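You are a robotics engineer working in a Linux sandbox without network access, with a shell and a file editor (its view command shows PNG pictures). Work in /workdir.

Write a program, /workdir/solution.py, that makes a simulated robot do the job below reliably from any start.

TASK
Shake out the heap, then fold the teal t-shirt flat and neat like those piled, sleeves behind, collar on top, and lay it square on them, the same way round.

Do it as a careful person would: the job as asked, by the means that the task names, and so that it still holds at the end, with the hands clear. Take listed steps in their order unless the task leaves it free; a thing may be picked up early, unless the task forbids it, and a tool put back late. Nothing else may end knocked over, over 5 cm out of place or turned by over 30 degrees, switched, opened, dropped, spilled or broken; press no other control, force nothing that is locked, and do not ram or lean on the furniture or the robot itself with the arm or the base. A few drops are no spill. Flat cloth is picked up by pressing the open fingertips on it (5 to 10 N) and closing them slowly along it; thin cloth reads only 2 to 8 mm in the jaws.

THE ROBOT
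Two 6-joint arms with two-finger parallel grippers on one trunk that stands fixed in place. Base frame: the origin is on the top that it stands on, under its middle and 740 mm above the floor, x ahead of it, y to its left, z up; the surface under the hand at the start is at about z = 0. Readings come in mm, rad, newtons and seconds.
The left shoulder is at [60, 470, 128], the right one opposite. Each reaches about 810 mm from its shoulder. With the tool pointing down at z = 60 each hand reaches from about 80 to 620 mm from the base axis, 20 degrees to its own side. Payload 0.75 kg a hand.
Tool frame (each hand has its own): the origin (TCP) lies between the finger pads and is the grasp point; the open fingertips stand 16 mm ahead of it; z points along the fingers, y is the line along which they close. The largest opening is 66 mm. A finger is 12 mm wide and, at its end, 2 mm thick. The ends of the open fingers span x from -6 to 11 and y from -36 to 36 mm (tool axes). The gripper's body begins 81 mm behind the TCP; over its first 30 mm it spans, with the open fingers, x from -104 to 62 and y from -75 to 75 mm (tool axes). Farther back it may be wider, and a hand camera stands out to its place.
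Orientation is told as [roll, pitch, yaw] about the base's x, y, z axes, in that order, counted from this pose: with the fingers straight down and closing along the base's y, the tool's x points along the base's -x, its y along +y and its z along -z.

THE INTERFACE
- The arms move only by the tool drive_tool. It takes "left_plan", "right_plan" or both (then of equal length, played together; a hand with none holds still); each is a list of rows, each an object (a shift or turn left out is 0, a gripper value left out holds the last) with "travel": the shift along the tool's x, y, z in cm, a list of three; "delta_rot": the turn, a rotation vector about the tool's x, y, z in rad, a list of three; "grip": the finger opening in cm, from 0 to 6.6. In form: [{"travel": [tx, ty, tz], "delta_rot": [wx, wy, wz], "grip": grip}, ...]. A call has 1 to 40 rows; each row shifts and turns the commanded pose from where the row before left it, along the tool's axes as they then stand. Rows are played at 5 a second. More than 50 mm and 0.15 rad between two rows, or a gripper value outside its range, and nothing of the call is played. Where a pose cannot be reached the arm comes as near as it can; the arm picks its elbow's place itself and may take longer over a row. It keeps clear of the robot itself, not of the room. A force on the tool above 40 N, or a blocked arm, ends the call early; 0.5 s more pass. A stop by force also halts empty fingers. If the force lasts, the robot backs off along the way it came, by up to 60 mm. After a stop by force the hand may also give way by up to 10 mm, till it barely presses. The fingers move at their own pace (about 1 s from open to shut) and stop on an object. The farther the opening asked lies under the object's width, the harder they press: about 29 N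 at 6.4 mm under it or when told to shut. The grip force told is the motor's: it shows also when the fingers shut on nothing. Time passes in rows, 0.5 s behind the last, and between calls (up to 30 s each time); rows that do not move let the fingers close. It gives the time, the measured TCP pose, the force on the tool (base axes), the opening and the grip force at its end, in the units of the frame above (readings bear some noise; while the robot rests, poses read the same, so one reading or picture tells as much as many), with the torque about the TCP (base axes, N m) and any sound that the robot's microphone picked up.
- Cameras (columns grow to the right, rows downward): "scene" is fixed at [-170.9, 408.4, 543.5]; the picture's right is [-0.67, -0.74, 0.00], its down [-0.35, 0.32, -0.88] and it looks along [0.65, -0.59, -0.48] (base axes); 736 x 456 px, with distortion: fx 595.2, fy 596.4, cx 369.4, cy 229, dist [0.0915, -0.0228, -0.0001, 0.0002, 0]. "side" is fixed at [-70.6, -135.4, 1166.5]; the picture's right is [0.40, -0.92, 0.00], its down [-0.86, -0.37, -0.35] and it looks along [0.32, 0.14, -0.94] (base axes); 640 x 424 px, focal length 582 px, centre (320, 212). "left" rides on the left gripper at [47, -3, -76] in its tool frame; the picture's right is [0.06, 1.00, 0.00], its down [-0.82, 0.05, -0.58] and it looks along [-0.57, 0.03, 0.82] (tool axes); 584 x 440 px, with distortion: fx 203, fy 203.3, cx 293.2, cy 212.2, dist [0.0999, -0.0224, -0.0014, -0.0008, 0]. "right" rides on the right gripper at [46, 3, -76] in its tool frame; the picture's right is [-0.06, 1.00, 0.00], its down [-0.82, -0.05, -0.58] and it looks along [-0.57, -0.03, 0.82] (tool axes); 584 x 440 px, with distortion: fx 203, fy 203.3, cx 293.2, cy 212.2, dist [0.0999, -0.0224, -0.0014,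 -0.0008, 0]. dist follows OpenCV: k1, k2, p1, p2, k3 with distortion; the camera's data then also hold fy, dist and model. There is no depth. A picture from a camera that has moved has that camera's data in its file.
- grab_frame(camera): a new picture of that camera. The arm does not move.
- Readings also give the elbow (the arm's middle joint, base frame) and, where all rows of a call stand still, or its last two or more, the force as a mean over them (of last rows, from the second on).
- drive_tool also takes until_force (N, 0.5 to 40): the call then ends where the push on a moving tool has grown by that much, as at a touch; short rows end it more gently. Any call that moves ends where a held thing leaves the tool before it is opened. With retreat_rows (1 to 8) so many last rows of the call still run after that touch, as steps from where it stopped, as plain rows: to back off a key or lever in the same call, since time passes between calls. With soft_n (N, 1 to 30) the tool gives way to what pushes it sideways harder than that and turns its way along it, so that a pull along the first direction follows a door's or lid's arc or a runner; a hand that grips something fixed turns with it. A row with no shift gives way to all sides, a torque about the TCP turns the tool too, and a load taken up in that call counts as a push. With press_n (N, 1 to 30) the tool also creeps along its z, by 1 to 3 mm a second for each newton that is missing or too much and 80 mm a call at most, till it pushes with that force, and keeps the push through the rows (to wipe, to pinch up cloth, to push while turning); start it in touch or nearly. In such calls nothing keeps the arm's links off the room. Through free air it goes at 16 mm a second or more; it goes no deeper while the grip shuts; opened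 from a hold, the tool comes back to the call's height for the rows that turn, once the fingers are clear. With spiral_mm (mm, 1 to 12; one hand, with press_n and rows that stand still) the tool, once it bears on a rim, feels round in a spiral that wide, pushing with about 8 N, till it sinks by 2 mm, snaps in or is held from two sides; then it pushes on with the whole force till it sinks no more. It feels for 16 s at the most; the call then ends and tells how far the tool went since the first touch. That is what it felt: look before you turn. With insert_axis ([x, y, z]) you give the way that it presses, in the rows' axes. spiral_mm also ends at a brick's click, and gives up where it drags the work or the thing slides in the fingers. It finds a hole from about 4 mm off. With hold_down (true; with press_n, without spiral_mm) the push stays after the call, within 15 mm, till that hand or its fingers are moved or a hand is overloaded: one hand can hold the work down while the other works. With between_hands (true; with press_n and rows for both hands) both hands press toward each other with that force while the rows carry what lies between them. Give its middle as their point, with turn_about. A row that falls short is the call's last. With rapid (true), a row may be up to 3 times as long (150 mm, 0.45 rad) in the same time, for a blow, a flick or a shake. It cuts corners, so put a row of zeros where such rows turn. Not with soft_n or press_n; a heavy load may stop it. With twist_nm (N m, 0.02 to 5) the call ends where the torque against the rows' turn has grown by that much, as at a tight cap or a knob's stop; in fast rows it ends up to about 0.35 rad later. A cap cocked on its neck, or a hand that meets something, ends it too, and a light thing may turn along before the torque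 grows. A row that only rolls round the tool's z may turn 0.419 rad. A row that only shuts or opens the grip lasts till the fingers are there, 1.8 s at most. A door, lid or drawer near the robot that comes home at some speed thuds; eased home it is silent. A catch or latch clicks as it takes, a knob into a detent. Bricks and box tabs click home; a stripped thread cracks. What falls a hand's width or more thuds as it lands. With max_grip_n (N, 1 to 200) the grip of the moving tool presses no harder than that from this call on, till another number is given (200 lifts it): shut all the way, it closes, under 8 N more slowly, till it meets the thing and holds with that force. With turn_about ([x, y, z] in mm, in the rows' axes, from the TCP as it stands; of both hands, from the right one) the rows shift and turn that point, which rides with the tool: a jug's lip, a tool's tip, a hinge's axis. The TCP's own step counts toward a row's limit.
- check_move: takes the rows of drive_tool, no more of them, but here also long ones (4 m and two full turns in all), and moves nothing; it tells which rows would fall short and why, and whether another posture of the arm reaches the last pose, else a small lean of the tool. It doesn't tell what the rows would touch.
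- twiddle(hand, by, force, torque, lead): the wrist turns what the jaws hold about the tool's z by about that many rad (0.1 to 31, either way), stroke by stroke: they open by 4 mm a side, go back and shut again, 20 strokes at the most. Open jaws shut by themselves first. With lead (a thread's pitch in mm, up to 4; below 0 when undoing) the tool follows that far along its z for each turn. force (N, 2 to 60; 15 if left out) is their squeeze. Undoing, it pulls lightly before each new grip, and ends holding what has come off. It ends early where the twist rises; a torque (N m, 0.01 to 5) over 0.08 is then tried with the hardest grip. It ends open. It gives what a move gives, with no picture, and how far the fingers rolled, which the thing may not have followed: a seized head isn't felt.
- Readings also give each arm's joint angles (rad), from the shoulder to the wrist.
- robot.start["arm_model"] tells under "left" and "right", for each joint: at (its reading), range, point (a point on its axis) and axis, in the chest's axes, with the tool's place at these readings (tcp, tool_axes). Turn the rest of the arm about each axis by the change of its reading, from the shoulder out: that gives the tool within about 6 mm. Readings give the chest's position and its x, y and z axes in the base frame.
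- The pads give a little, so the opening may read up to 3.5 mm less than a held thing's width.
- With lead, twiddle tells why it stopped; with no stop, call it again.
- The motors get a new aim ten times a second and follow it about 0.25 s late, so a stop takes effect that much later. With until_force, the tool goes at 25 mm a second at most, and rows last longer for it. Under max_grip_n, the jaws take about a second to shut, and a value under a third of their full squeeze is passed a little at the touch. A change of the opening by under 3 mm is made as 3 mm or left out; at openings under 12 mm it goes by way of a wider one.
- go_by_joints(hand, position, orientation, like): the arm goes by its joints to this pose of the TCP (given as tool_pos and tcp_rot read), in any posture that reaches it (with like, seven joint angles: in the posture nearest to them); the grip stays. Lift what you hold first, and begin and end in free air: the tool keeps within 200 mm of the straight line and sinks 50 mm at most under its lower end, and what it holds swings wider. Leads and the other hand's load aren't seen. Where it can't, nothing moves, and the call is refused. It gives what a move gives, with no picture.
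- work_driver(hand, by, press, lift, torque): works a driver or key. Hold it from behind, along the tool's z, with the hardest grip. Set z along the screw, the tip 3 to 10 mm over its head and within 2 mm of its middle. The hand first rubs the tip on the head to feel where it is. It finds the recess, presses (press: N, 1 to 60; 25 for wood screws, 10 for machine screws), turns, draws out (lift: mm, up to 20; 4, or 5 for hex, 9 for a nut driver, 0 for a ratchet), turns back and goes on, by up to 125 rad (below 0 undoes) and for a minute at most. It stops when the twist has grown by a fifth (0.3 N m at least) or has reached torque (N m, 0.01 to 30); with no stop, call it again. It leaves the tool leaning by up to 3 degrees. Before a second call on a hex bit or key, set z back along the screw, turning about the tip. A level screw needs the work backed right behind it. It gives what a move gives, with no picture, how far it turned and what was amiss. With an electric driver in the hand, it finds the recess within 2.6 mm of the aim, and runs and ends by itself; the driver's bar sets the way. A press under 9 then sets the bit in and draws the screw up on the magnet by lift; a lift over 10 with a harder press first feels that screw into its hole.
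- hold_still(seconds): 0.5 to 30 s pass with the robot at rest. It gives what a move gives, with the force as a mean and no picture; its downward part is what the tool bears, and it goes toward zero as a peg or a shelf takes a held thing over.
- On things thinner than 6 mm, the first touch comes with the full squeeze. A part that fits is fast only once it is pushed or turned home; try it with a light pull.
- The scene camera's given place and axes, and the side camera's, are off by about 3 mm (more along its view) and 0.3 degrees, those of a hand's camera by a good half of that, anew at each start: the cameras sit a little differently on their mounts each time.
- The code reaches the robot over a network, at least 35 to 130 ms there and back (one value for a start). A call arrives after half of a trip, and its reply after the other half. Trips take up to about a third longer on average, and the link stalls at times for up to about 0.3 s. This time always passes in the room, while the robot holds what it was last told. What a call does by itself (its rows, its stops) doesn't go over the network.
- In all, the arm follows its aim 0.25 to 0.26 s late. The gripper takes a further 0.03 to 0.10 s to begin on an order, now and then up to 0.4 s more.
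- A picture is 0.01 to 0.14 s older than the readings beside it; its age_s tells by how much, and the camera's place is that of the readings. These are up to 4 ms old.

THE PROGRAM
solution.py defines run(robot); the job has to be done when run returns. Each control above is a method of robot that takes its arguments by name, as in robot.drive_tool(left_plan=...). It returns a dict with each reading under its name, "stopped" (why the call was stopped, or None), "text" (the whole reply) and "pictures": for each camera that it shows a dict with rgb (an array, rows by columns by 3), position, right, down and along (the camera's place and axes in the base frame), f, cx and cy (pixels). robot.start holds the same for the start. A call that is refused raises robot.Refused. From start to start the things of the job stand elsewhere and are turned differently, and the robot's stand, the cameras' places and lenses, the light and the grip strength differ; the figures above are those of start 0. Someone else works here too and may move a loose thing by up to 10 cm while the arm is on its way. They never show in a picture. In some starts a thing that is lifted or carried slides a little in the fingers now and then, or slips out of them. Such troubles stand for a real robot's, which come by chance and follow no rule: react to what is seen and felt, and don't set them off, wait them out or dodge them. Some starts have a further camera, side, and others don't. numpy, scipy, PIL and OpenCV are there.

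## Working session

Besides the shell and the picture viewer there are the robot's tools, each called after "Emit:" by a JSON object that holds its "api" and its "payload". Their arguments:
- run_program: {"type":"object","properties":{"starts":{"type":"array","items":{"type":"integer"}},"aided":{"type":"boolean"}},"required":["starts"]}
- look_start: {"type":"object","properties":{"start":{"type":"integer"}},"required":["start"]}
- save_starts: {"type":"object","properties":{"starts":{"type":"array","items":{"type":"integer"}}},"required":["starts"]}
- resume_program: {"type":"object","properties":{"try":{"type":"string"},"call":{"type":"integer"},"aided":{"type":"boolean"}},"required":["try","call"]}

Start 0 reads:
time: 0.0
left_tool_pos: [308.9, 170.4, 290.0]
left_tcp_rot: [0.01, 0.012, -0.004]
left_wrist_force: [0.3, 0.4, -0.8]
left_wrist_torque: [-0.03, -0.01, 0.01]
left_opening: 65.9
left_grasp_force: 0.1
left_joint angles: [0.876, 0.143, 0.0, 1.18, 0.003, 1.834, 0.873]
left_elbow: [125.1, 392.0, 416.0]
right_tool_pos: [336.0, -106.0, 235.6]
right_tcp_rot: [-0.012, 0.01, 0.005]
right_wrist_force: [-1.0, -0.2, -0.2]
right_wrist_torque: [0.02, -0.04, -0.03]
right_opening: 65.9
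right_grasp_force: 0.1
right_joint angles: [0.922, 0.37, 0.0, 1.035, 0.002, 1.752, 0.916]
right_elbow: [159.0, -339.0, 386.1]
chest position: [0.0, -0.0, 128.1]
chest axes: [[1.0, 0.0, 0.0], [0.0, 1.0, 0.0], [0.0, 0.0, 1.0]]
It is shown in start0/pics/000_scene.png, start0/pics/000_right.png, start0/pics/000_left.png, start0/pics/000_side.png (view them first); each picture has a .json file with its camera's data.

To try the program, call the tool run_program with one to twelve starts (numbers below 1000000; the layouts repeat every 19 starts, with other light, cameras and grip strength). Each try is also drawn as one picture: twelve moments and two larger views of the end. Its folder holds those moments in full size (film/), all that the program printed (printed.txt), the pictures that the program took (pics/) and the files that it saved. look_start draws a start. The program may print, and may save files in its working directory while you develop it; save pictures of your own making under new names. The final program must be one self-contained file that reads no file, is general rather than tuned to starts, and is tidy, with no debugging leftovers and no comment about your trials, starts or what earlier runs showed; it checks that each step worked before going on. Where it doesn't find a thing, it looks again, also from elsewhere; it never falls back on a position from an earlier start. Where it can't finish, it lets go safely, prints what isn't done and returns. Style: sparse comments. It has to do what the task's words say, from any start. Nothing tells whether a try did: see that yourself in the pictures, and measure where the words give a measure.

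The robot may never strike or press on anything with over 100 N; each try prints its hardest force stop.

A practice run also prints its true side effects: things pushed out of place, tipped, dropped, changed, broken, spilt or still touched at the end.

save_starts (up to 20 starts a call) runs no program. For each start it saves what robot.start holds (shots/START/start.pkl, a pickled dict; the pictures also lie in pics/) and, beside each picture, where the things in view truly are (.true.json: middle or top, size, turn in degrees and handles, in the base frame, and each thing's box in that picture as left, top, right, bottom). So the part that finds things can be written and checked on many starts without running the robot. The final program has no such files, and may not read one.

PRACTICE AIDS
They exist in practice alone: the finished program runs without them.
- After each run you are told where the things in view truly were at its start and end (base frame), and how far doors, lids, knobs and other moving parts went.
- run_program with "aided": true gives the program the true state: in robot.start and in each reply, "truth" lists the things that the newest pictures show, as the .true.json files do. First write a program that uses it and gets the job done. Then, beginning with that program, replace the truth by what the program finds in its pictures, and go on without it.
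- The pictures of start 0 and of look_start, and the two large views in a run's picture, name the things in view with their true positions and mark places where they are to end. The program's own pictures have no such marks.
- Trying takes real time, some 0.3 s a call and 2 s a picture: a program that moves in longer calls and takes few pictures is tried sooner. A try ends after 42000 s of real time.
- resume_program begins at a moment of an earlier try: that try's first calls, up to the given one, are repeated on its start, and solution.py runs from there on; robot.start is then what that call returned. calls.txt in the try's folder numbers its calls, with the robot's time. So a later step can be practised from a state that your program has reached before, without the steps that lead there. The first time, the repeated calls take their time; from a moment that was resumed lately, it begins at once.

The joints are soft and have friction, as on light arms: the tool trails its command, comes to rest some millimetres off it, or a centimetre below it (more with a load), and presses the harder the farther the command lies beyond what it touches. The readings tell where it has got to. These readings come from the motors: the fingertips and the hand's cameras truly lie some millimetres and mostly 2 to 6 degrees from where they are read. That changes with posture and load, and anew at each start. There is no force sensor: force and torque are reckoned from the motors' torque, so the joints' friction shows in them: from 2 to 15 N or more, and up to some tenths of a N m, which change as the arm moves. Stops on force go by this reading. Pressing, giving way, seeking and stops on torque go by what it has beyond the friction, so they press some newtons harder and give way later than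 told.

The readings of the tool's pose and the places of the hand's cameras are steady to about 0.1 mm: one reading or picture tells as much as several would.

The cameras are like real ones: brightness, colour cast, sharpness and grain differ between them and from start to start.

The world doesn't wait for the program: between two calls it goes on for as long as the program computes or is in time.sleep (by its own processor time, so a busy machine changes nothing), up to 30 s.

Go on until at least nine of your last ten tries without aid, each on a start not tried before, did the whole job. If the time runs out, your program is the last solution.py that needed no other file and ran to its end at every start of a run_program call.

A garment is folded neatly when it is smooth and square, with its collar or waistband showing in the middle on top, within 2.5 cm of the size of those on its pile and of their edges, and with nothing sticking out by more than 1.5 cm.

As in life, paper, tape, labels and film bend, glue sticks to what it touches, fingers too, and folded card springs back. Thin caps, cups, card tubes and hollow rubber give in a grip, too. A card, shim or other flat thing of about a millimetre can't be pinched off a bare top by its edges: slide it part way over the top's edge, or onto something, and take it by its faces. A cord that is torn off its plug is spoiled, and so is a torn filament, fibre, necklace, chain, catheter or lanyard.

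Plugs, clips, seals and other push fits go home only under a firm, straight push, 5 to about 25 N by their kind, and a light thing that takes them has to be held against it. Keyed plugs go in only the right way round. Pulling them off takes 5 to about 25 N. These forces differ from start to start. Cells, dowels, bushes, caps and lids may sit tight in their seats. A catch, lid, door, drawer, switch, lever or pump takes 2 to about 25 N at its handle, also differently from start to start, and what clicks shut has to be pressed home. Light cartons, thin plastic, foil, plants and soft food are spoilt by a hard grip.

```bash
cd /workdir; ls -laR . | head -50; cat start0/pics/*.json; nproc; free -g; python3 -c "import cv2, numpy, scipy; print(cv2.__version__, numpy.__version__, scipy.__version__)"; pip list 2>/dev/null
```

```text
.:
total 16
drwxr-xr-x  4 agent agent 4096 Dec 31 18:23 .
drwxr-xr-x 22 root  root  4096 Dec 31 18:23 ..
drwxr-xr-x  2 agent agent 4096 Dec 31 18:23 pics
drwxr-xr-x  3 agent agent 4096 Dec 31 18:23 start0

./pics:
total 8
drwxr-xr-x 2 agent agent 4096 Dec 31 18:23 .
drwxr-xr-x 4 agent agent 4096 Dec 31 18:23 ..

./start0:
total 12
drwxr-xr-x 3 agent agent 4096 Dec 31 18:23 .
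drwxr-xr-x 4 agent agent 4096 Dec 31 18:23 ..
drwxr-xr-x 2 agent agent 4096 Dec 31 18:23 pics

./start0/pics:
total 1552
drwxr-xr-x 2 agent agent   4096 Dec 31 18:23 .
drwxr-xr-x 3 agent agent   4096 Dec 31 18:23 ..
-rw-r--r-- 1 agent agent    274 Jan  1  1970 000_left.json
-rw-r--r-- 1 agent agent 330511 Jan  1  1970 000_left.png
-rw-r--r-- 1 agent agent    278 Jan  1  1970 000_right.json
-rw-r--r-- 1 agent agent 352702 Jan  1  1970 000_right.png
-rw-r--r-- 1 agent agent    273 Jan  1  1970 000_scene.json
-rw-r--r-- 1 agent agent 428046 Jan  1  1970 000_scene.png
-rw-r--r-- 1 agent agent    196 Jan  1  1970 000_side.json
-rw-r--r-- 1 agent agent 443642 Jan  1  1970 000_side.png
{"position": [262.9, 167.5, 366.7], "right": [-0.0556, 0.9984, 0.0113], "down": [0.8236, 0.0395, 0.5657], "along": [0.5644, 0.0408, -0.8245], "f": 203.0, "cx": 293.2, "cy": 212.2, "fy": 203.3, "dist": [0.0999, -0.0224, -0.0014, -0.0008, 0], "model": "radial", "age_s": 0.03}{"position": [289.9, -102.9, 311.6], "right": [0.0552, 0.9984, -0.0127], "down": [0.8228, -0.0383, 0.5671], "along": [0.5657, -0.0417, -0.8235], "f": 203.0, "cx": 293.2, "cy": 212.2, "fy": 203.3, "dist": [0.0999, -0.0224, -0.0014, -0.0008, 0], "model": "radial", "age_s": 0.042}{"position": [-170.9, 408.4, 543.5], "right": [-0.6696, -0.7427, 0.0], "down": [-0.355, 0.32, -0.8784], "along": [0.6524, -0.5882, -0.4779], "f": 595.2, "cx": 369.4, "cy": 229.0, "fy": 596.4, "dist": [0.0915, -0.0228, -0.0001, 0.0002, 0], "model": "radial", "age_s": 0.079}{"position": [-70.6, -135.4, 1166.5], "right": [0.3993, -0.9168, 0.0], "down": [-0.8581, -0.3738, -0.3521], "along": [0.3228, 0.1406, -0.936], "f": 582.5, "cx": 320.0, "cy": 212.0, "age_s": 0.039}2
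               total        used        free      shared  buff/cache   available
Mem:               3           0           3           0           0           3
Swap:              0           0           0
4.12.0 2.3.5 1.16.1
```

View /workdir/start0/pics/000_scene.png

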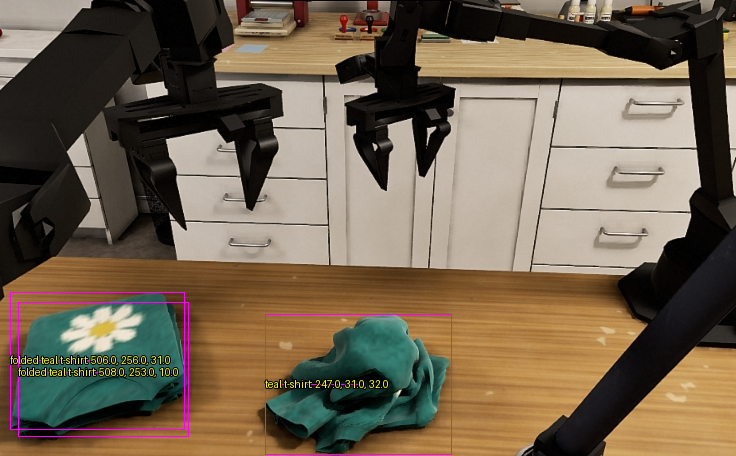

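View /workdir/start0/pics/000_side.png

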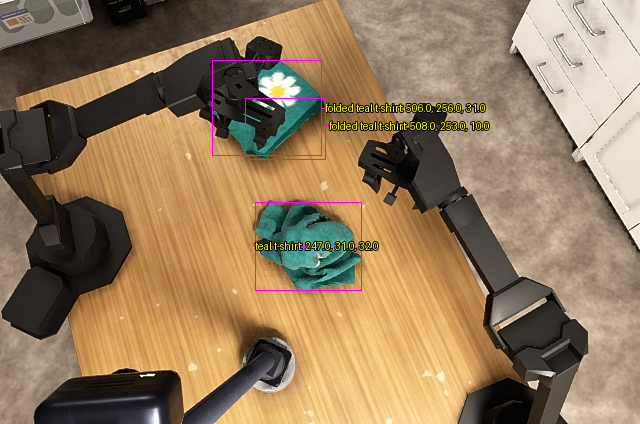

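View /workdir/start0/pics/000_left.png

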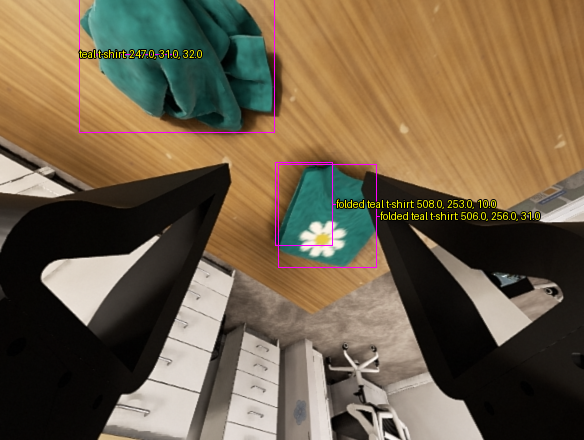

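View /workdir/start0/pics/000_right.png

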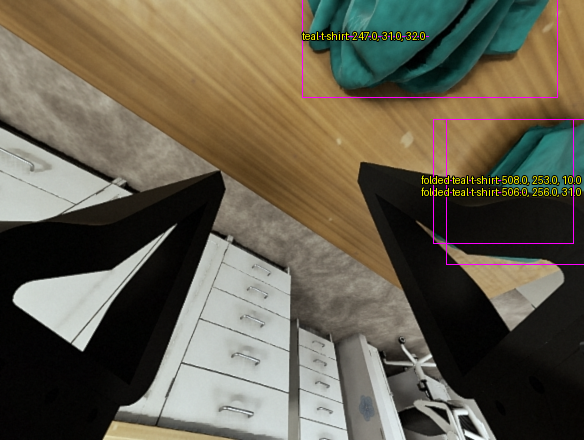

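Emit:
{"api": "save_starts", "payload": {"starts": [0,1,2,3,4,5,6,7,8,9,10,11,12,13,14,15,16,17,18]}}

```text
shots/0: start.pkl, pics/000_scene.true.json, pics/000_right.true.json, pics/000_left.true.json, pics/000_side.true.json
shots/1: start.pkl, pics/000_scene.true.json, pics/000_right.true.json, pics/000_left.true.json, pics/000_side.true.json
shots/2: start.pkl, pics/000_scene.true.json, pics/000_right.true.json, pics/000_left.true.json, pics/000_side.true.json
shots/3: start.pkl, pics/000_scene.true.json, pics/000_right.true.json, pics/000_left.true.json, pics/000_side.true.json
shots/4: start.pkl, pics/000_scene.true.json, pics/000_right.true.json, pics/000_left.true.json, pics/000_side.true.json
shots/5: start.pkl, pics/000_scene.true.json, pics/000_right.true.json, pics/000_left.true.json, pics/000_side.true.json
shots/6: start.pkl, pics/000_scene.true.json, pics/000_right.true.json, pics/000_left.true.json, pics/000_side.true.json
shots/7: start.pkl, pics/000_scene.true.json, pics/000_right.true.json, pics/000_left.true.json, pics/000_side.true.json
shots/8: start.pkl, pics/000_scene.true.json, pics/000_right.true.json, pics/000_left.true.json, pics/000_side.true.json
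shots/9: start.pkl, pics/000_scene.true.json, pics/000_right.true.json, pics/000_left.true.json, pics/000_side.true.json
shots/10: start.pkl, pics/000_scene.true.json, pics/000_right.true.json, pics/000_left.true.json, pics/000_side.true.json
shots/11: start.pkl, pics/000_scene.true.json, pics/000_right.true.json, pics/000_left.true.json, pics/000_side.true.json
shots/12: start.pkl, pics/000_scene.true.json, pics/000_right.true.json, pics/000_left.true.json, pics/000_side.true.json
shots/13: start.pkl, pics/000_scene.true.json, pics/000_right.true.json, pics/000_left.true.json, pics/000_side.true.json
shots/14: start.pkl, pics/000_scene.true.json, pics/000_right.true.json, pics/000_left.true.json, pics/000_side.true.json
shots/15: start.pkl, pics/000_scene.true.json, pics/000_right.true.json, pics/000_left.true.json, pics/000_side.true.json
shots/16: start.pkl, pics/000_scene.true.json, pics/000_right.true.json, pics/000_left.true.json, pics/000_side.true.json
shots/17: start.pkl, pics/000_scene.true.json, pics/000_right.true.json, pics/000_left.true.json, pics/000_side.true.json
shots/18: start.pkl, pics/000_scene.true.json, pics/000_right.true.json, pics/000_left.true.json, pics/000_side.true.json
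```

```bash
cd /workdir; cat shots/0/pics/000_side.true.json; echo; python3 -c "
import pickle,json
s=pickle.load(open('shots/0/start.pkl','rb'))
for k,v in s.items():
    if k!='pictures': print(k, v)
print({k:(list(v.keys())) for k,v in s['pictures'].items()})
for i in range(19):
    s=pickle.load(open(f'shots/{i}/start.pkl','rb'))
    print(i,{k:(v['position'],v['along'],v['f'],v['rgb'].shape) for k,v in s['pictures'].items() if k in('scene','side')})
    print('   ',json.load(open(f'shots/{i}/pics/000_side.true.json')))
"
```

```text
{"time_s": 0.0, "things": [{"name": "teal t-shirt", "centre": [247.0, 31.0, 32.0], "corners": [[308.0, 143.0, 8.0], [219.0, 136.0, 2.0], [216.0, -87.0, 4.0], [272.0, -79.0, 4.0]], "top_z": 111.0, "own_corners": [[301.0, -27.0, 1.0], [249.0, 23.0, 1.0], [292.0, 132.0, 1.0], [223.0, -60.0, 1.0]], "lies_open": 0.21, "neck": [212.0, 110.0, 5.0], "box": [255, 202, 361, 290]}, {"name": "folded teal t-shirt", "centre": [506.0, 256.0, 31.0], "size": [189.0, 229.0, 21.0], "yaw": 69.0, "tilt": 0, "foot_top_z": [21.0, 42.0], "box": [212, 60, 321, 155]}, {"name": "folded teal t-shirt", "centre": [508.0, 253.0, 10.0], "size": [189.0, 229.0, 21.0], "yaw": 67.0, "tilt": 0, "foot_top_z": [-2.0, 22.0], "box": [245, 98, 325, 159]}]}
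stopped None
text time: 0.0
left_tool_pos: [308.9, 170.4, 290.0]
left_tcp_rot: [0.01, 0.012, -0.004]
left_wrist_force: [0.3, 0.4, -0.8]
left_wrist_torque: [-0.03, -0.01, 0.01]
left_opening: 65.9
left_grasp_force: 0.1
left_joint angles: [0.876, 0.143, 0.0, 1.18, 0.003, 1.834, 0.873]
left_elbow: [125.1, 392.0, 416.0]
right_tool_pos: [336.0, -106.0, 235.6]
right_tcp_rot: [-0.012, 0.01, 0.005]
right_wrist_force: [-1.0, -0.2, -0.2]
right_wrist_torque: [0.02, -0.04, -0.03]
right_opening: 65.9
right_grasp_force: 0.1
right_joint angles: [0.922, 0.37, 0.0, 1.035, 0.002, 1.752, 0.916]
right_elbow: [159.0, -339.0, 386.1]
chest position: [0.0, -0.0, 128.1]
chest axes: [[1.0, 0.0, 0.0], [0.0, 1.0, 0.0], [0.0, 0.0, 1.0]]
time 0.0
left_tool_pos [308.9, 170.4, 290.0]
left_tcp_rot [0.01, 0.012, -0.004]
left_wrist_force [0.3, 0.4, -0.8]
left_wrist_torque [-0.03, -0.01, 0.01]
left_opening 65.9
left_grasp_force 0.1
left_joint angles [0.876, 0.143, 0.0, 1.18, 0.003, 1.834, 0.873]
left_elbow [125.1, 392.0, 416.0]
right_tool_pos [336.0, -106.0, 235.6]
right_tcp_rot [-0.012, 0.01, 0.005]
right_wrist_force [-1.0, -0.2, -0.2]
right_wrist_torque [0.02, -0.04, -0.03]
right_opening 65.9
right_grasp_force 0.1
right_joint angles [0.922, 0.37, 0.0, 1.035, 0.002, 1.752, 0.916]
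right_elbow [159.0, -339.0, 386.1]
chest position [0.0, -0.0, 128.1]
chest axes [[1.0, 0.0, 0.0], [0.0, 1.0, 0.0], [0.0, 0.0, 1.0]]
arm_model {'left': {'at': [0.87598, 0.14347, 0.0, 1.18037, 0.00297, 1.83417, 0.87232], 'range': [[-3.05433, 3.05433], [-1.81514, 1.22173], [0.0, 0.0], [0.03491, 3.10669], [-3.05433, 3.05433], [-1.8326, 2.19911], [-3.05433, 3.05433]], 'point': [[60.0, 470.0, -48.0], [60.0, 470.0, 0.0], [60.0, 470.0, 0.0], [125.2, 391.8, 288.4], [249.4, 242.8, 337.4], [311.4, 168.3, 361.8], [310.1, 169.5, 257.1]], 'axis': [[0.0, 0.0, -1.0], [0.7682, 0.6403, 0.0], [0.0, 0.0, 0.0], [0.7682, 0.6403, 0.0], [-0.6208, 0.7448, -0.2446], [0.7686, 0.6397, -0.0028], [0.0126, -0.0107, 0.9999]], 'slides': [False, False, False, False, False, False, False], 'tcp': [309.0, 170.5, 162.1], 'tool_axes': [[-0.9999, 0.0036, 0.0119], [0.0037, 0.9999, 0.0107], [-0.0118, 0.0107, -0.9999]]}, 'right': {'at': [0.92136, 0.37036, 0.0, 1.0355, 0.00105, 1.75231, 0.91595], 'range': [[-3.05433, 3.05433], [-1.81514, 1.22173], [0.0, 0.0], [0.03491, 3.10669], [-3.05433, 3.05433], [-1.8326, 2.19911], [-3.05433, 3.05433]], 'point': [[60.0, -470.0, -48.0], [60.0, -470.0, 0.0], [60.0, -470.0, 0.0], [159.2, -339.3, 258.1], [278.6, -182.2, 291.0], [338.2, -103.6, 307.4], [337.1, -105.0, 202.7]], 'axis': [[0.0, 0.0, 1.0], [-0.7964, 0.6048, 0.0], [0.0, 0.0, 0.0], [-0.7964, 0.6048, 0.0], [0.5966, 0.7856, 0.1642], [-0.7965, 0.6046, 0.0011], [-0.0109, -0.0125, -0.9999]], 'slides': [False, False, False, False, False, False, False], 'tcp': [336.1, -106.1, 107.7], 'tool_axes': [[-0.9999, -0.0046, 0.0101], [-0.0047, 0.9999, -0.0124], [-0.0101, -0.0125, -0.9999]]}}
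{'scene': ['position', 'right', 'down', 'along', 'f', 'cx', 'cy', 'fy', 'dist', 'model', 'age_s', 'rgb'], 'right': ['position', 'right', 'down', 'along', 'f', 'cx', 'cy', 'fy', 'dist', 'model', 'age_s', 'rgb'], 'left': ['position', 'right', 'down', 'along', 'f', 'cx', 'cy', 'fy', 'dist', 'model', 'age_s', 'rgb'], 'side': ['position', 'right', 'down', 'along', 'f', 'cx', 'cy', 'age_s', 'rgb']}
0 {'scene': (array([-170.9,  408.4,  543.5]), array([ 0.6524, -0.5882, -0.4779]), 595.2, (456, 736, 3)), 'side': (array([ -70.6, -135.4, 1166.5]), array([ 0.3228,  0.1406, -0.936 ]), 582.5, (424, 640, 3))}
    {'time_s': 0.0, 'things': [{'name': 'teal t-shirt', 'centre': [247.0, 31.0, 32.0], 'corners': [[308.0, 143.0, 8.0], [219.0, 136.0, 2.0], [216.0, -87.0, 4.0], [272.0, -79.0, 4.0]], 'top_z': 111.0, 'own_corners': [[301.0, -27.0, 1.0], [249.0, 23.0, 1.0], [292.0, 132.0, 1.0], [223.0, -60.0, 1.0]], 'lies_open': 0.21, 'neck': [212.0, 110.0, 5.0], 'box': [255, 202, 361, 290]}, {'name': 'folded teal t-shirt', 'centre': [506.0, 256.0, 31.0], 'size': [189.0, 229.0, 21.0], 'yaw': 69.0, 'tilt': 0, 'foot_top_z': [21.0, 42.0], 'box': [212, 60, 321, 155]}, {'name': 'folded teal t-shirt', 'centre': [508.0, 253.0, 10.0], 'size': [189.0, 229.0, 21.0], 'yaw': 67.0, 'tilt': 0, 'foot_top_z': [-2.0, 22.0], 'box': [245, 98, 325, 159]}]}
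1 {'scene': (array([667.2,  38.8, 722.8]), array([-0.6923, -0.1612, -0.7034]), 595.2, (456, 736, 3)), 'side': (array([ 27.6,   8.2, 872.6]), array([ 0.193 , -0.0998, -0.9761]), 582.5, (424, 640, 3))}
    {'time_s': 0.0, 'things': [{'name': 'teal t-shirt', 'centre': [254.0, -69.0, 32.0], 'corners': [[298.0, 50.0, 8.0], [211.0, 30.0, 2.0], [239.0, -190.0, 3.0], [294.0, -175.0, 4.0]], 'top_z': 111.0, 'own_corners': [[315.0, -119.0, 1.0], [256.0, -76.0, 1.0], [284.0, 37.0, 1.0], [242.0, -163.0, 1.0]], 'lies_open': 0.2, 'neck': [207.0, 4.0, 5.0], 'box': [214, 125, 370, 245]}, {'name': 'folded teal t-shirt', 'centre': [520.0, 136.0, 31.0], 'size': [189.0, 229.0, 21.0], 'yaw': 43.0, 'tilt': 0, 'foot_top_z': [21.0, 42.0], 'box': [109, 26, 175, 165]}, {'name': 'folded teal t-shirt', 'centre': [521.0, 134.0, 10.0], 'size': [189.0, 229.0, 21.0], 'yaw': 41.0, 'tilt': 0, 'foot_top_z': [-2.0, 22.0], 'box': [115, 52, 184, 168]}]}
2 {'scene': (array([ 204.7, -475.3,  790.3]), array([-0.021 ,  0.5861, -0.8099]), 595.2, (456, 736, 3)), 'side': (array([ -80.1,   -5.3, 1236.5]), array([ 0.2545, -0.0302, -0.9666]), 582.5, (424, 640, 3))}
    {'time_s': 0.0, 'things': [{'name': 'teal t-shirt', 'centre': [236.0, -39.0, 32.0], 'corners': [[246.0, 87.0, 8.0], [167.0, 44.0, 2.0], [256.0, -160.0, 3.0], [304.0, -130.0, 4.0]], 'top_z': 111.0, 'own_corners': [[309.0, -70.0, 1.0], [241.0, -46.0, 1.0], [236.0, 71.0, 1.0], [251.0, -133.0, 1.0]], 'lies_open': 0.21, 'neck': [171.0, 18.0, 5.0], 'box': [260, 172, 372, 254]}, {'name': 'folded teal t-shirt', 'centre': [473.0, 191.0, 31.0], 'size': [189.0, 229.0, 21.0], 'yaw': 47.0, 'tilt': 0, 'foot_top_z': [21.0, 42.0], 'box': [153, 70, 257, 174]}, {'name': 'folded teal t-shirt', 'centre': [471.0, 187.0, 10.0], 'size': [189.0, 229.0, 21.0], 'yaw': 45.0, 'tilt':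 0, 'foot_top_z': [-2.0, 22.0], 'box': [193, 125, 247, 176]}]}
3 {'scene': (array([941.4, 317.8, 854.9]), array([-0.7197, -0.2855, -0.6329]), 577.3, (456, 736, 3)), 'side': (array([ 356.8,  -73.7, 1118.8]), array([-0.2838,  0.0271, -0.9585]), 582.5, (424, 640, 3))}
    {'time_s': 0.0, 'things': [{'name': 'teal t-shirt', 'centre': [241.0, -95.0, 32.0], 'corners': [[295.0, 20.0, 8.0], [206.0, 7.0, 2.0], [216.0, -215.0, 3.0], [272.0, -204.0, 4.0]], 'top_z': 111.0, 'own_corners': [[298.0, -150.0, 1.0], [243.0, -103.0, 1.0], [279.0, 8.0, 1.0], [222.0, -188.0, 1.0]], 'lies_open': 0.21, 'neck': [200.0, -19.0, 5.0], 'box': [239, 278, 368, 368]}]}
4 {'scene': (array([848.5, 190.4, 894.4]), array([-0.633 , -0.2074, -0.7459]), 514.5, (456, 736, 3)), 'side': (array([ 119.8,  -72.8, 1169.3]), array([ 0.1414, -0.0072, -0.9899]), 457.4, (424, 640, 3))}
    {'time_s': 0.0, 'things': [{'name': 'teal t-shirt', 'centre': [248.0, -155.0, 32.0], 'corners': [[245.0, -282.0, 8.0], [322.0, -235.0, 2.0], [223.0, -35.0, 3.0], [176.0, -68.0, 4.0]], 'top_z': 111.0, 'own_corners': [[174.0, -127.0, 1.0], [244.0, -149.0, 1.0], [254.0, -265.0, 1.0], [229.0, -62.0, 1.0]], 'lies_open': 0.2, 'neck': [316.0, -209.0, 5.0], 'box': [303, 191, 399, 262]}, {'name': 'folded teal t-shirt', 'centre': [301.0, -481.0, 31.0], 'size': [189.0, 229.0, 21.0], 'yaw': -92.0, 'tilt': 0, 'foot_top_z': [21.0, 42.0], 'box': [440, 154, 514, 241]}, {'name': 'folded teal t-shirt', 'centre': [299.0, -481.0, 10.0], 'size': [189.0, 229.0, 21.0], 'yaw': -95.0, 'tilt': 0, 'foot_top_z': [-2.0, 22.0], 'box': [437, 165, 506, 244]}]}
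5 {'scene': (array([ -4.9, 370.1, 741.2]), array([ 0.2989, -0.5941, -0.7468]), 595.2, (456, 736, 3)), 'side': (array([ -16.4,  -87.2, 1198.6]), array([ 0.2028,  0.0603, -0.9774]), 582.5, (424, 640, 3))}
    {'time_s': 0.0, 'things': [{'name': 'teal t-shirt', 'centre': [288.0, -16.0, 32.0], 'corners': [[197.0, 73.0, 8.0], [180.0, -15.0, 2.0], [393.0, -78.0, 4.0], [401.0, -21.0, 4.0]], 'top_z': 111.0, 'own_corners': [[359.0, 21.0, 1.0], [296.0, -16.0, 1.0], [203.0, 54.0, 1.0], [369.0, -64.0, 1.0]], 'lies_open': 0.21, 'neck': [202.0, -29.0, 5.0], 'box': [273, 139, 368, 236]}, {'name': 'folded teal t-shirt', 'centre': [273.0, 273.0, 31.0], 'size': [189.0, 229.0, 21.0], 'yaw': 104.0, 'tilt': 0, 'foot_top_z': [21.0, 42.0], 'box': [145, 106, 234, 205]}, {'name': 'folded teal t-shirt', 'centre': [274.0, 264.0, 10.0], 'size': [189.0, 229.0, 21.0], 'yaw': 102.0, 'tilt': 0, 'foot_top_z': [-2.0, 22.0], 'box': [214, 112, 241, 206]}]}
6 {'scene': (array([959.3,  83.2, 875.7]), array([-0.7794, -0.0454, -0.6249]), 542.0, (456, 736, 3)), 'side': (array([ 2.031e+02, -6.000e-01,  1.096e+03]), array([-0.0364,  0.1727, -0.9843]), 542.7, (424, 640, 3))}
    {'time_s': 0.0, 'things': [{'name': 'teal t-shirt', 'centre': [168.0, -85.0, 32.0], 'corners': [[216.0, 33.0, 8.0], [128.0, 15.0, 2.0], [150.0, -206.0, 3.0], [205.0, -192.0, 4.0]], 'top_z': 111.0, 'own_corners': [[228.0, -137.0, 1.0], [171.0, -93.0, 1.0], [201.0, 20.0, 1.0], [154.0, -179.0, 1.0]], 'lies_open': 0.21, 'neck': [124.0, -11.0, 5.0], 'box': [247, 289, 341, 409]}, {'name': 'folded teal t-shirt', 'centre': [308.0, 139.0, 31.0], 'size': [189.0, 229.0, 21.0], 'yaw': 28.0, 'tilt': 0, 'foot_top_z': [21.0, 42.0], 'box': [330, 190, 443, 312]}, {'name': 'folded teal t-shirt', 'centre': [306.0, 134.0, 10.0], 'size': [189.0, 229.0, 21.0],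 'yaw': 25.0, 'tilt': 0, 'foot_top_z': [-2.0, 22.0], 'box': [330, 223, 437, 315]}]}
7 {'scene': (array([ -93. , -429.3,  718.4]), array([ 0.4621,  0.5781, -0.6725]), 595.2, (456, 736, 3)), 'side': (array([303.8,  39.9, 930.4]), array([-0.251 , -0.0869, -0.9641]), 582.5, (424, 640, 3))}
    {'time_s': 0.0, 'things': [{'name': 'teal t-shirt', 'centre': [239.0, -13.0, 32.0], 'corners': [[271.0, 110.0, 8.0], [186.0, 81.0, 2.0], [236.0, -135.0, 4.0], [289.0, -114.0, 4.0]], 'top_z': 111.0, 'own_corners': [[305.0, -57.0, 1.0], [242.0, -20.0, 1.0], [258.0, 95.0, 1.0], [237.0, -108.0, 1.0]], 'lies_open': 0.21, 'neck': [185.0, 55.0, 5.0], 'box': [228, 262, 375, 381]}, {'name': 'folded teal t-shirt', 'centre': [485.0, 283.0, 31.0], 'size': [189.0, 229.0, 21.0], 'yaw': 42.0, 'tilt': 0, 'foot_top_z': [21.0, 42.0]}, {'name': 'folded teal t-shirt', 'centre': [486.0, 281.0, 10.0], 'size': [189.0, 229.0, 21.0], 'yaw': 40.0, 'tilt': 0, 'foot_top_z': [-2.0, 22.0]}]}
8 {'scene': (array([-13. , 367.9, 756.2]), array([ 0.3261, -0.6125, -0.7201]), 595.2, (456, 736, 3)), 'side': (array([  84.9,  -30.4, 1256.8]), array([ 0.0964,  0.0188, -0.9952]), 582.5, (424, 640, 3))}
    {'time_s': 0.0, 'things': [{'name': 'teal t-shirt', 'centre': [275.0, -76.0, 32.0], 'corners': [[345.0, 30.0, 8.0], [256.0, 30.0, 2.0], [233.0, -191.0, 3.0], [290.0, -188.0, 4.0]], 'top_z': 111.0, 'own_corners': [[323.0, -139.0, 1.0], [276.0, -84.0, 1.0], [328.0, 20.0, 1.0], [242.0, -165.0, 1.0]], 'lies_open': 0.21, 'neck': [246.0, 6.0, 5.0], 'box': [307, 143, 410, 230]}, {'name': 'folded teal t-shirt', 'centre': [493.0, 154.0, 31.0], 'size': [189.0, 229.0, 21.0], 'yaw': 79.0, 'tilt': 0, 'foot_top_z': [21.0, 42.0], 'box': [218, 12, 324, 122]}, {'name': 'folded teal t-shirt', 'centre': [498.0, 152.0, 10.0], 'size': [189.0, 229.0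, 21.0], 'yaw': 76.0, 'tilt': 0, 'foot_top_z': [-2.0, 22.0], 'box': [281, 39, 329, 123]}]}
9 {'scene': (array([972.6, -19.9, 697.9]), array([-0.827 , -0.1517, -0.5414]), 595.2, (456, 736, 3)), 'side': (array([ 240.3,  -38.2, 1023.7]), array([-0.0481, -0.1418, -0.9887]), 557.9, (424, 640, 3))}
    {'time_s': 0.0, 'things': [{'name': 'teal t-shirt', 'centre': [280.0, 44.0, 32.0], 'corners': [[152.0, 46.0, 8.0], [200.0, -30.0, 2.0], [399.0, 70.0, 3.0], [366.0, 116.0, 4.0]], 'top_z': 111.0, 'own_corners': [[307.0, 118.0, 1.0], [286.0, 49.0, 1.0], [170.0, 37.0, 1.0], [372.0, 64.0, 1.0]], 'lies_open': 0.2, 'neck': [226.0, -24.0, 5.0], 'box': [254, 292, 382, 406]}, {'name': 'folded teal t-shirt', 'centre': [50.0, 224.0, 31.0], 'size': [189.0, 229.0, 21.0], 'yaw': 145.0, 'tilt': 0, 'foot_top_z': [21.0, 42.0], 'box': [420, 335, 537, 424]}, {'name': 'folded teal t-shirt', 'centre': [57.0, 218.0, 10.0], 'size': [189.0, 229.0, 21.0], 'yaw': 143.0, 'tilt': 0, 'foot_top_z': [-2.0, 22.0], 'box': [412, 336, 457, 424]}]}
10 {'scene': (array([587.2,  18.3, 729.2]), array([-0.606 ,  0.1343, -0.784 ]), 595.2, (456, 736, 3)), 'side': (array([  -5.2,   18.3, 1185. ]), array([ 0.2048,  0.0616, -0.9769]), 582.5, (424, 640, 3))}
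    {'time_s': 0.0, 'things': [{'name': 'teal t-shirt', 'centre': [248.0, 14.0, 32.0], 'corners': [[231.0, 140.0, 8.0], [163.0, 81.0, 2.0], [291.0, -100.0, 4.0], [333.0, -61.0, 4.0]], 'top_z': 111.0, 'own_corners': [[325.0, -2.0, 1.0], [253.0, 8.0, 1.0], [225.0, 122.0, 1.0], [282.0, -74.0, 1.0]], 'lies_open': 0.2, 'neck': [172.0, 57.0, 5.0], 'box': [296, 176, 415, 256]}, {'name': 'folded teal t-shirt', 'centre': [359.0, 337.0, 31.0], 'size': [189.0, 229.0, 21.0], 'yaw': 98.0, 'tilt': 0, 'foot_top_z': [21.0, 42.0], 'box': [173, 70, 267, 176]}, {'name': 'folded teal t-shirt', 'centre': [359.0, 329.0, 10.0], 'size': [189.0, 229.0, 21.0], 'yaw': 95.0, 'tilt': 0, 'foot_top_z': [-2.0, 22.0], 'box': [195, 113, 271, 177]}]}
11 {'scene': (array([740.6, 293.9, 551.4]), array([-0.7844, -0.3587, -0.506 ]), 595.2, (456, 736, 3)), 'side': (array([ 98.2,  23. , 871. ]), array([ 0.2336,  0.0198, -0.9721]), 509.7, (424, 640, 3))}
    {'time_s': 0.0, 'things': [{'name': 'teal t-shirt', 'centre': [275.0, 33.0, 32.0], 'corners': [[216.0, 146.0, 8.0], [172.0, 68.0, 2.0], [355.0, -59.0, 3.0], [380.0, -7.0, 4.0]], 'top_z': 111.0, 'own_corners': [[353.0, 46.0, 1.0], [282.0, 30.0, 1.0], [216.0, 127.0, 1.0], [337.0, -38.0, 1.0]], 'lies_open': 0.2, 'neck': [189.0, 48.0, 5.0], 'box': [254, 173, 378, 287]}, {'name': 'folded teal t-shirt', 'centre': [368.0, 384.0, 31.0], 'size': [189.0, 229.0, 21.0], 'yaw': 110.0, 'tilt': 0, 'foot_top_z': [21.0, 42.0], 'box': [69, 101, 187, 224]}, {'name': 'folded teal t-shirt', 'centre': [370.0, 380.0, 10.0], 'size': [189.0, 229.0, 21.0], 'yaw': 108.0, 'tilt': 0, 'foot_top_z': [-2.0, 22.0], 'box': [116, 102, 191, 222]}]}
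12 {'scene': (array([ -82.8, -393.2,  671.3]), array([ 0.4194,  0.6329, -0.6508]), 595.2, (456, 736, 3)), 'side': (array([431.2,  -7.6, 825.6]), array([-0.4393,  0.0075, -0.8983]), 582.5, (424, 640, 3))}
    {'time_s': 0.0, 'things': [{'name': 'teal t-shirt', 'centre': [279.0, -36.0, 32.0], 'corners': [[188.0, 53.0, 8.0], [171.0, -35.0, 2.0], [384.0, -98.0, 3.0], [392.0, -42.0, 4.0]], 'top_z': 111.0, 'own_corners': [[350.0, 0.0, 1.0], [287.0, -36.0, 1.0], [194.0, 35.0, 1.0], [360.0, -84.0, 1.0]], 'lies_open': 0.21, 'neck': [193.0, -49.0, 5.0], 'box': [232, 292, 369, 424]}, {'name': 'folded teal t-shirt', 'centre': [249.0, 295.0, 31.0], 'size': [189.0, 229.0, 21.0], 'yaw': 73.0, 'tilt': 0, 'foot_top_z': [21.0, 42.0], 'box': [468, 263, 608, 424]}, {'name': 'folded teal t-shirt', 'centre': [251.0, 291.0, 10.0], 'size': [189.0, 229.0, 21.0], 'yaw': 70.0, 'tilt': 0, 'foot_top_z': [-2.0, 22.0], 'box': [456, 275, 511, 424]}]}
13 {'scene': (array([956.9, 382.2, 728.6]), array([-0.8086, -0.3367, -0.4824]), 583.4, (456, 736, 3)), 'side': (array([  76.1,   93.3, 1059.5]), array([ 0.2155, -0.0054, -0.9765]), 435.8, (424, 640, 3))}
    {'time_s': 0.0, 'things': [{'name': 'teal t-shirt', 'centre': [150.0, -70.0, 32.0], 'corners': [[186.0, 51.0, 8.0], [100.0, 26.0, 2.0], [144.0, -192.0, 3.0], [198.0, -173.0, 4.0]], 'top_z': 111.0, 'own_corners': [[215.0, -116.0, 1.0], [153.0, -78.0, 1.0], [173.0, 37.0, 1.0], [145.0, -165.0, 1.0]], 'lies_open': 0.2, 'neck': [99.0, -1.0, 5.0], 'box': [335, 239, 437, 309]}]}
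14 {'scene': (array([629.1, 359.5, 684.1]), array([-0.5778, -0.4328, -0.6919]), 595.2, (456, 736, 3)), 'side': (array([140.1,  21. , 873.2]), array([ 0.1465,  0.0927, -0.9849]), 525.1, (424, 640, 3))}
    {'time_s': 0.0, 'things': [{'name': 'teal t-shirt', 'centre': [254.0, 26.0, 32.0], 'corners': [[205.0, 143.0, 8.0], [155.0, 69.0, 2.0], [326.0, -73.0, 3.0], [356.0, -24.0, 4.0]], 'top_z': 111.0, 'own_corners': [[333.0, 31.0, 1.0], [261.0, 22.0, 1.0], [204.0, 124.0, 1.0], [310.0, -51.0, 1.0]], 'lies_open': 0.21, 'neck': [170.0, 47.0, 5.0], 'box': [277, 196, 426, 292]}, {'name': 'folded teal t-shirt', 'centre': [344.0, 372.0, 31.0], 'size': [189.0, 229.0, 21.0], 'yaw': 74.0, 'tilt': 0, 'foot_top_z': [21.0, 42.0], 'box': [134, 17, 285, 159]}, {'name': 'folded teal t-shirt', 'centre': [346.0, 369.0, 10.0], 'size': [189.0, 229.0, 21.0], 'yaw': 71.0, 'tilt': 0, 'foot_top_z': [-2.0, 22.0], 'box': [182, 30, 291, 162]}]}
15 {'scene': (array([1098.6,   20.5,  716. ]), array([-0.8776, -0.0608, -0.4755]), 566.4, (456, 736, 3)), 'side': (array([3.0000e-01, 5.5700e+01, 1.3885e+03]), array([ 0.1974, -0.0274, -0.9799]), 582.5, (424, 640, 3))}
    {'time_s': 0.0, 'things': [{'name': 'teal t-shirt', 'centre': [223.0, 113.0, 32.0], 'corners': [[99.0, 138.0, 8.0], [132.0, 55.0, 2.0], [345.0, 118.0, 4.0], [321.0, 169.0, 4.0]], 'top_z': 111.0, 'own_corners': [[263.0, 182.0, 1.0], [230.0, 117.0, 1.0], [114.0, 126.0, 1.0], [318.0, 117.0, 1.0]], 'lies_open': 0.21, 'neck': [158.0, 56.0, 5.0], 'box': [246, 191, 319, 293]}]}
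16 {'scene': (array([ -8.4, 401.4, 739.1]), array([ 0.3048, -0.629 , -0.7151]), 595.2, (456, 736, 3)), 'side': (array([ 394.8, -142.5,  889.8]), array([-0.366 ,  0.1889, -0.9113]), 582.5, (424, 640, 3))}
    {'time_s': 0.0, 'things': [{'name': 'teal t-shirt', 'centre': [211.0, -30.0, 32.0], 'corners': [[281.0, 77.0, 8.0], [191.0, 77.0, 2.0], [170.0, -145.0, 3.0], [227.0, -141.0, 4.0]], 'top_z': 111.0, 'own_corners': [[260.0, -92.0, 1.0], [212.0, -37.0, 1.0], [264.0, 67.0, 1.0], [180.0, -119.0, 1.0]], 'lies_open': 0.21, 'neck': [182.0, 52.0, 5.0], 'box': [250, 264, 412, 371]}, {'name': 'folded teal t-shirt', 'centre': [421.0, 180.0, 31.0], 'size': [189.0, 229.0, 21.0], 'yaw': 60.0, 'tilt': 0, 'foot_top_z': [21.0, 42.0], 'box': [463, 305, 595, 424]}, {'name': 'folded teal t-shirt', 'centre': [416.0, 173.0, 10.0], 'size': [189.0, 229.0, 21.0], 'yaw': 57.0, 'tilt': 0, 'foot_top_z': [-2.0, 22.0], 'box': [457, 336, 471, 424]}]}
17 {'scene': (array([884.3, 853.1, 977. ]), array([-0.4756, -0.6166, -0.6273]), 595.2, (456, 736, 3)), 'side': (array([  -4.2,  -37. , 1008.7]), array([ 0.301 ,  0.0267, -0.9532]), 463.5, (424, 640, 3))}
    {'time_s': 0.0, 'things': [{'name': 'teal t-shirt', 'centre': [150.0, -70.0, 32.0], 'corners': [[223.0, 34.0, 8.0], [134.0, 38.0, 2.0], [104.0, -183.0, 3.0], [161.0, -182.0, 4.0]], 'top_z': 111.0, 'own_corners': [[196.0, -134.0, 1.0], [150.0, -77.0, 1.0], [206.0, 25.0, 1.0], [114.0, -157.0, 1.0]], 'lies_open': 0.21, 'neck': [124.0, 13.0, 5.0], 'box': [290, 242, 394, 329]}, {'name': 'folded teal t-shirt', 'centre': [425.0, 170.0, 31.0], 'size': [189.0, 229.0, 21.0], 'yaw': 51.0, 'tilt': 0, 'foot_top_z': [21.0, 42.0], 'box': [192, 105, 303, 207]}, {'name': 'folded teal t-shirt', 'centre': [420.0, 166.0, 10.0], 'size': [189.0, 229.0, 21.0], 'yaw': 48.0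, 'tilt': 0, 'foot_top_z': [-2.0, 22.0], 'box': [229, 111, 307, 210]}]}
18 {'scene': (array([-157.9, -275.5,  794. ]), array([ 0.587 ,  0.3368, -0.7362]), 576.3, (456, 736, 3)), 'side': (array([ 406.2,  -30.7, 1050.4]), array([-0.3618, -0.016 , -0.9321]), 582.5, (424, 640, 3))}
    {'time_s': 0.0, 'things': [{'name': 'teal t-shirt', 'centre': [208.0, -134.0, 32.0], 'corners': [[298.0, -44.0, 8.0], [210.0, -25.0, 2.0], [144.0, -238.0, 3.0], [201.0, -247.0, 4.0]], 'top_z': 111.0, 'own_corners': [[243.0, -205.0, 1.0], [207.0, -142.0, 1.0], [279.0, -50.0, 1.0], [159.0, -214.0, 1.0]], 'lies_open': 0.2, 'neck': [196.0, -48.0, 5.0], 'box': [205, 269, 329, 377]}, {'name': 'folded teal t-shirt', 'centre': [299.0, 149.0, 31.0], 'size': [189.0, 229.0, 21.0], 'yaw': 68.0, 'tilt': 0, 'foot_top_z': [21.0, 42.0], 'box': [362, 306, 496, 424]}, {'name': 'folded teal t-shirt', 'centre': [300.0, 145.0, 10.0], 'size': [189.0, 229.0, 21.0], 'yaw': 66.0, 'tilt': 0, 'foot_top_z': [-2.0, 22.0], 'box': [355, 312, 396, 424]}]}
```

```bash
cd /workdir; mkdir -p v; cat > mont.py <<'E'
import cv2,numpy as np,sys
def mont(ims,cols,w=480,labels=None):
    out=[]
    h=max(int(i.shape[0]*w/i.shape[1]) for i in ims)
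    for k,i in enumerate(ims):
        j=cv2.resize(i,(w,int(i.shape[0]*w/i.shape[1])),interpolation=cv2.INTER_AREA if w<i.shape[1] else cv2.INTER_CUBIC)
        c=np.zeros((h,w,3),np.uint8);c[:j.shape[0]]=j
        if labels: cv2.putText(c,str(labels[k]),(5,18),0,0.55,(0,255,255),2)
        out.append(c)
    while len(out)%cols: out.append(np.zeros_like(out[0]))
    return np.vstack([np.hstack(out[i:i+cols]) for i in range(0,len(out),cols)])
if __name__=='__main__':
    o,cols,w=sys.argv[1],int(sys.argv[2]),int(sys.argv[3]);fs=sys.argv[4:]
    cv2.imwrite(o,mont([cv2.imread(f) for f in fs],cols,w,[f[-22:-4] for f in fs]))
E
python3 mont.py v/a.png 4 480 $(for i in $(seq 0 18); do echo shots/$i/pics/000_side.png; done); python3 mont.py v/b.png 4 480 $(for i in $(seq 0 18); do echo shots/$i/pics/000_scene.png; done); which gcc g++ cc clang; python3 -c "import numba" ; python3 -c "import torch"; python3 -c "import sklearn"; python3 -c "import skimage"; python3 -c "import matplotlib"; python3 -V
```

```text
Python 3.13.15which: no gcc in (/usr/local/sbin:/usr/local/bin:/usr/sbin:/usr/bin:/sbin:/bin)
which: no g++ in (/usr/local/sbin:/usr/local/bin:/usr/sbin:/usr/bin:/sbin:/bin)
which: no cc in (/usr/local/sbin:/usr/local/bin:/usr/sbin:/usr/bin:/sbin:/bin)
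which: no clang in (/usr/local/sbin:/usr/local/bin:/usr/sbin:/usr/bin:/sbin:/bin)
Traceback (most recent call last):
  File "<string>", line 1, in <module>
    import numba
ModuleNotFoundError: No module named 'numba'
Traceback (most recent call last):
  File "<string>", line 1, in <module>
    import torch
ModuleNotFoundError: No module named 'torch'
Traceback (most recent call last):
  File "<string>", line 1, in <module>
    import sklearn
ModuleNotFoundError: No module named 'sklearn'
Traceback (most recent call last):
  File "<string>", line 1, in <module>
    import skimage
ModuleNotFoundError: No module named 'skimage'
Traceback (most recent call last):
  File "<string>", line 1, in <module>
    import matplotlib
ModuleNotFoundError: No module named 'matplotlib'
```

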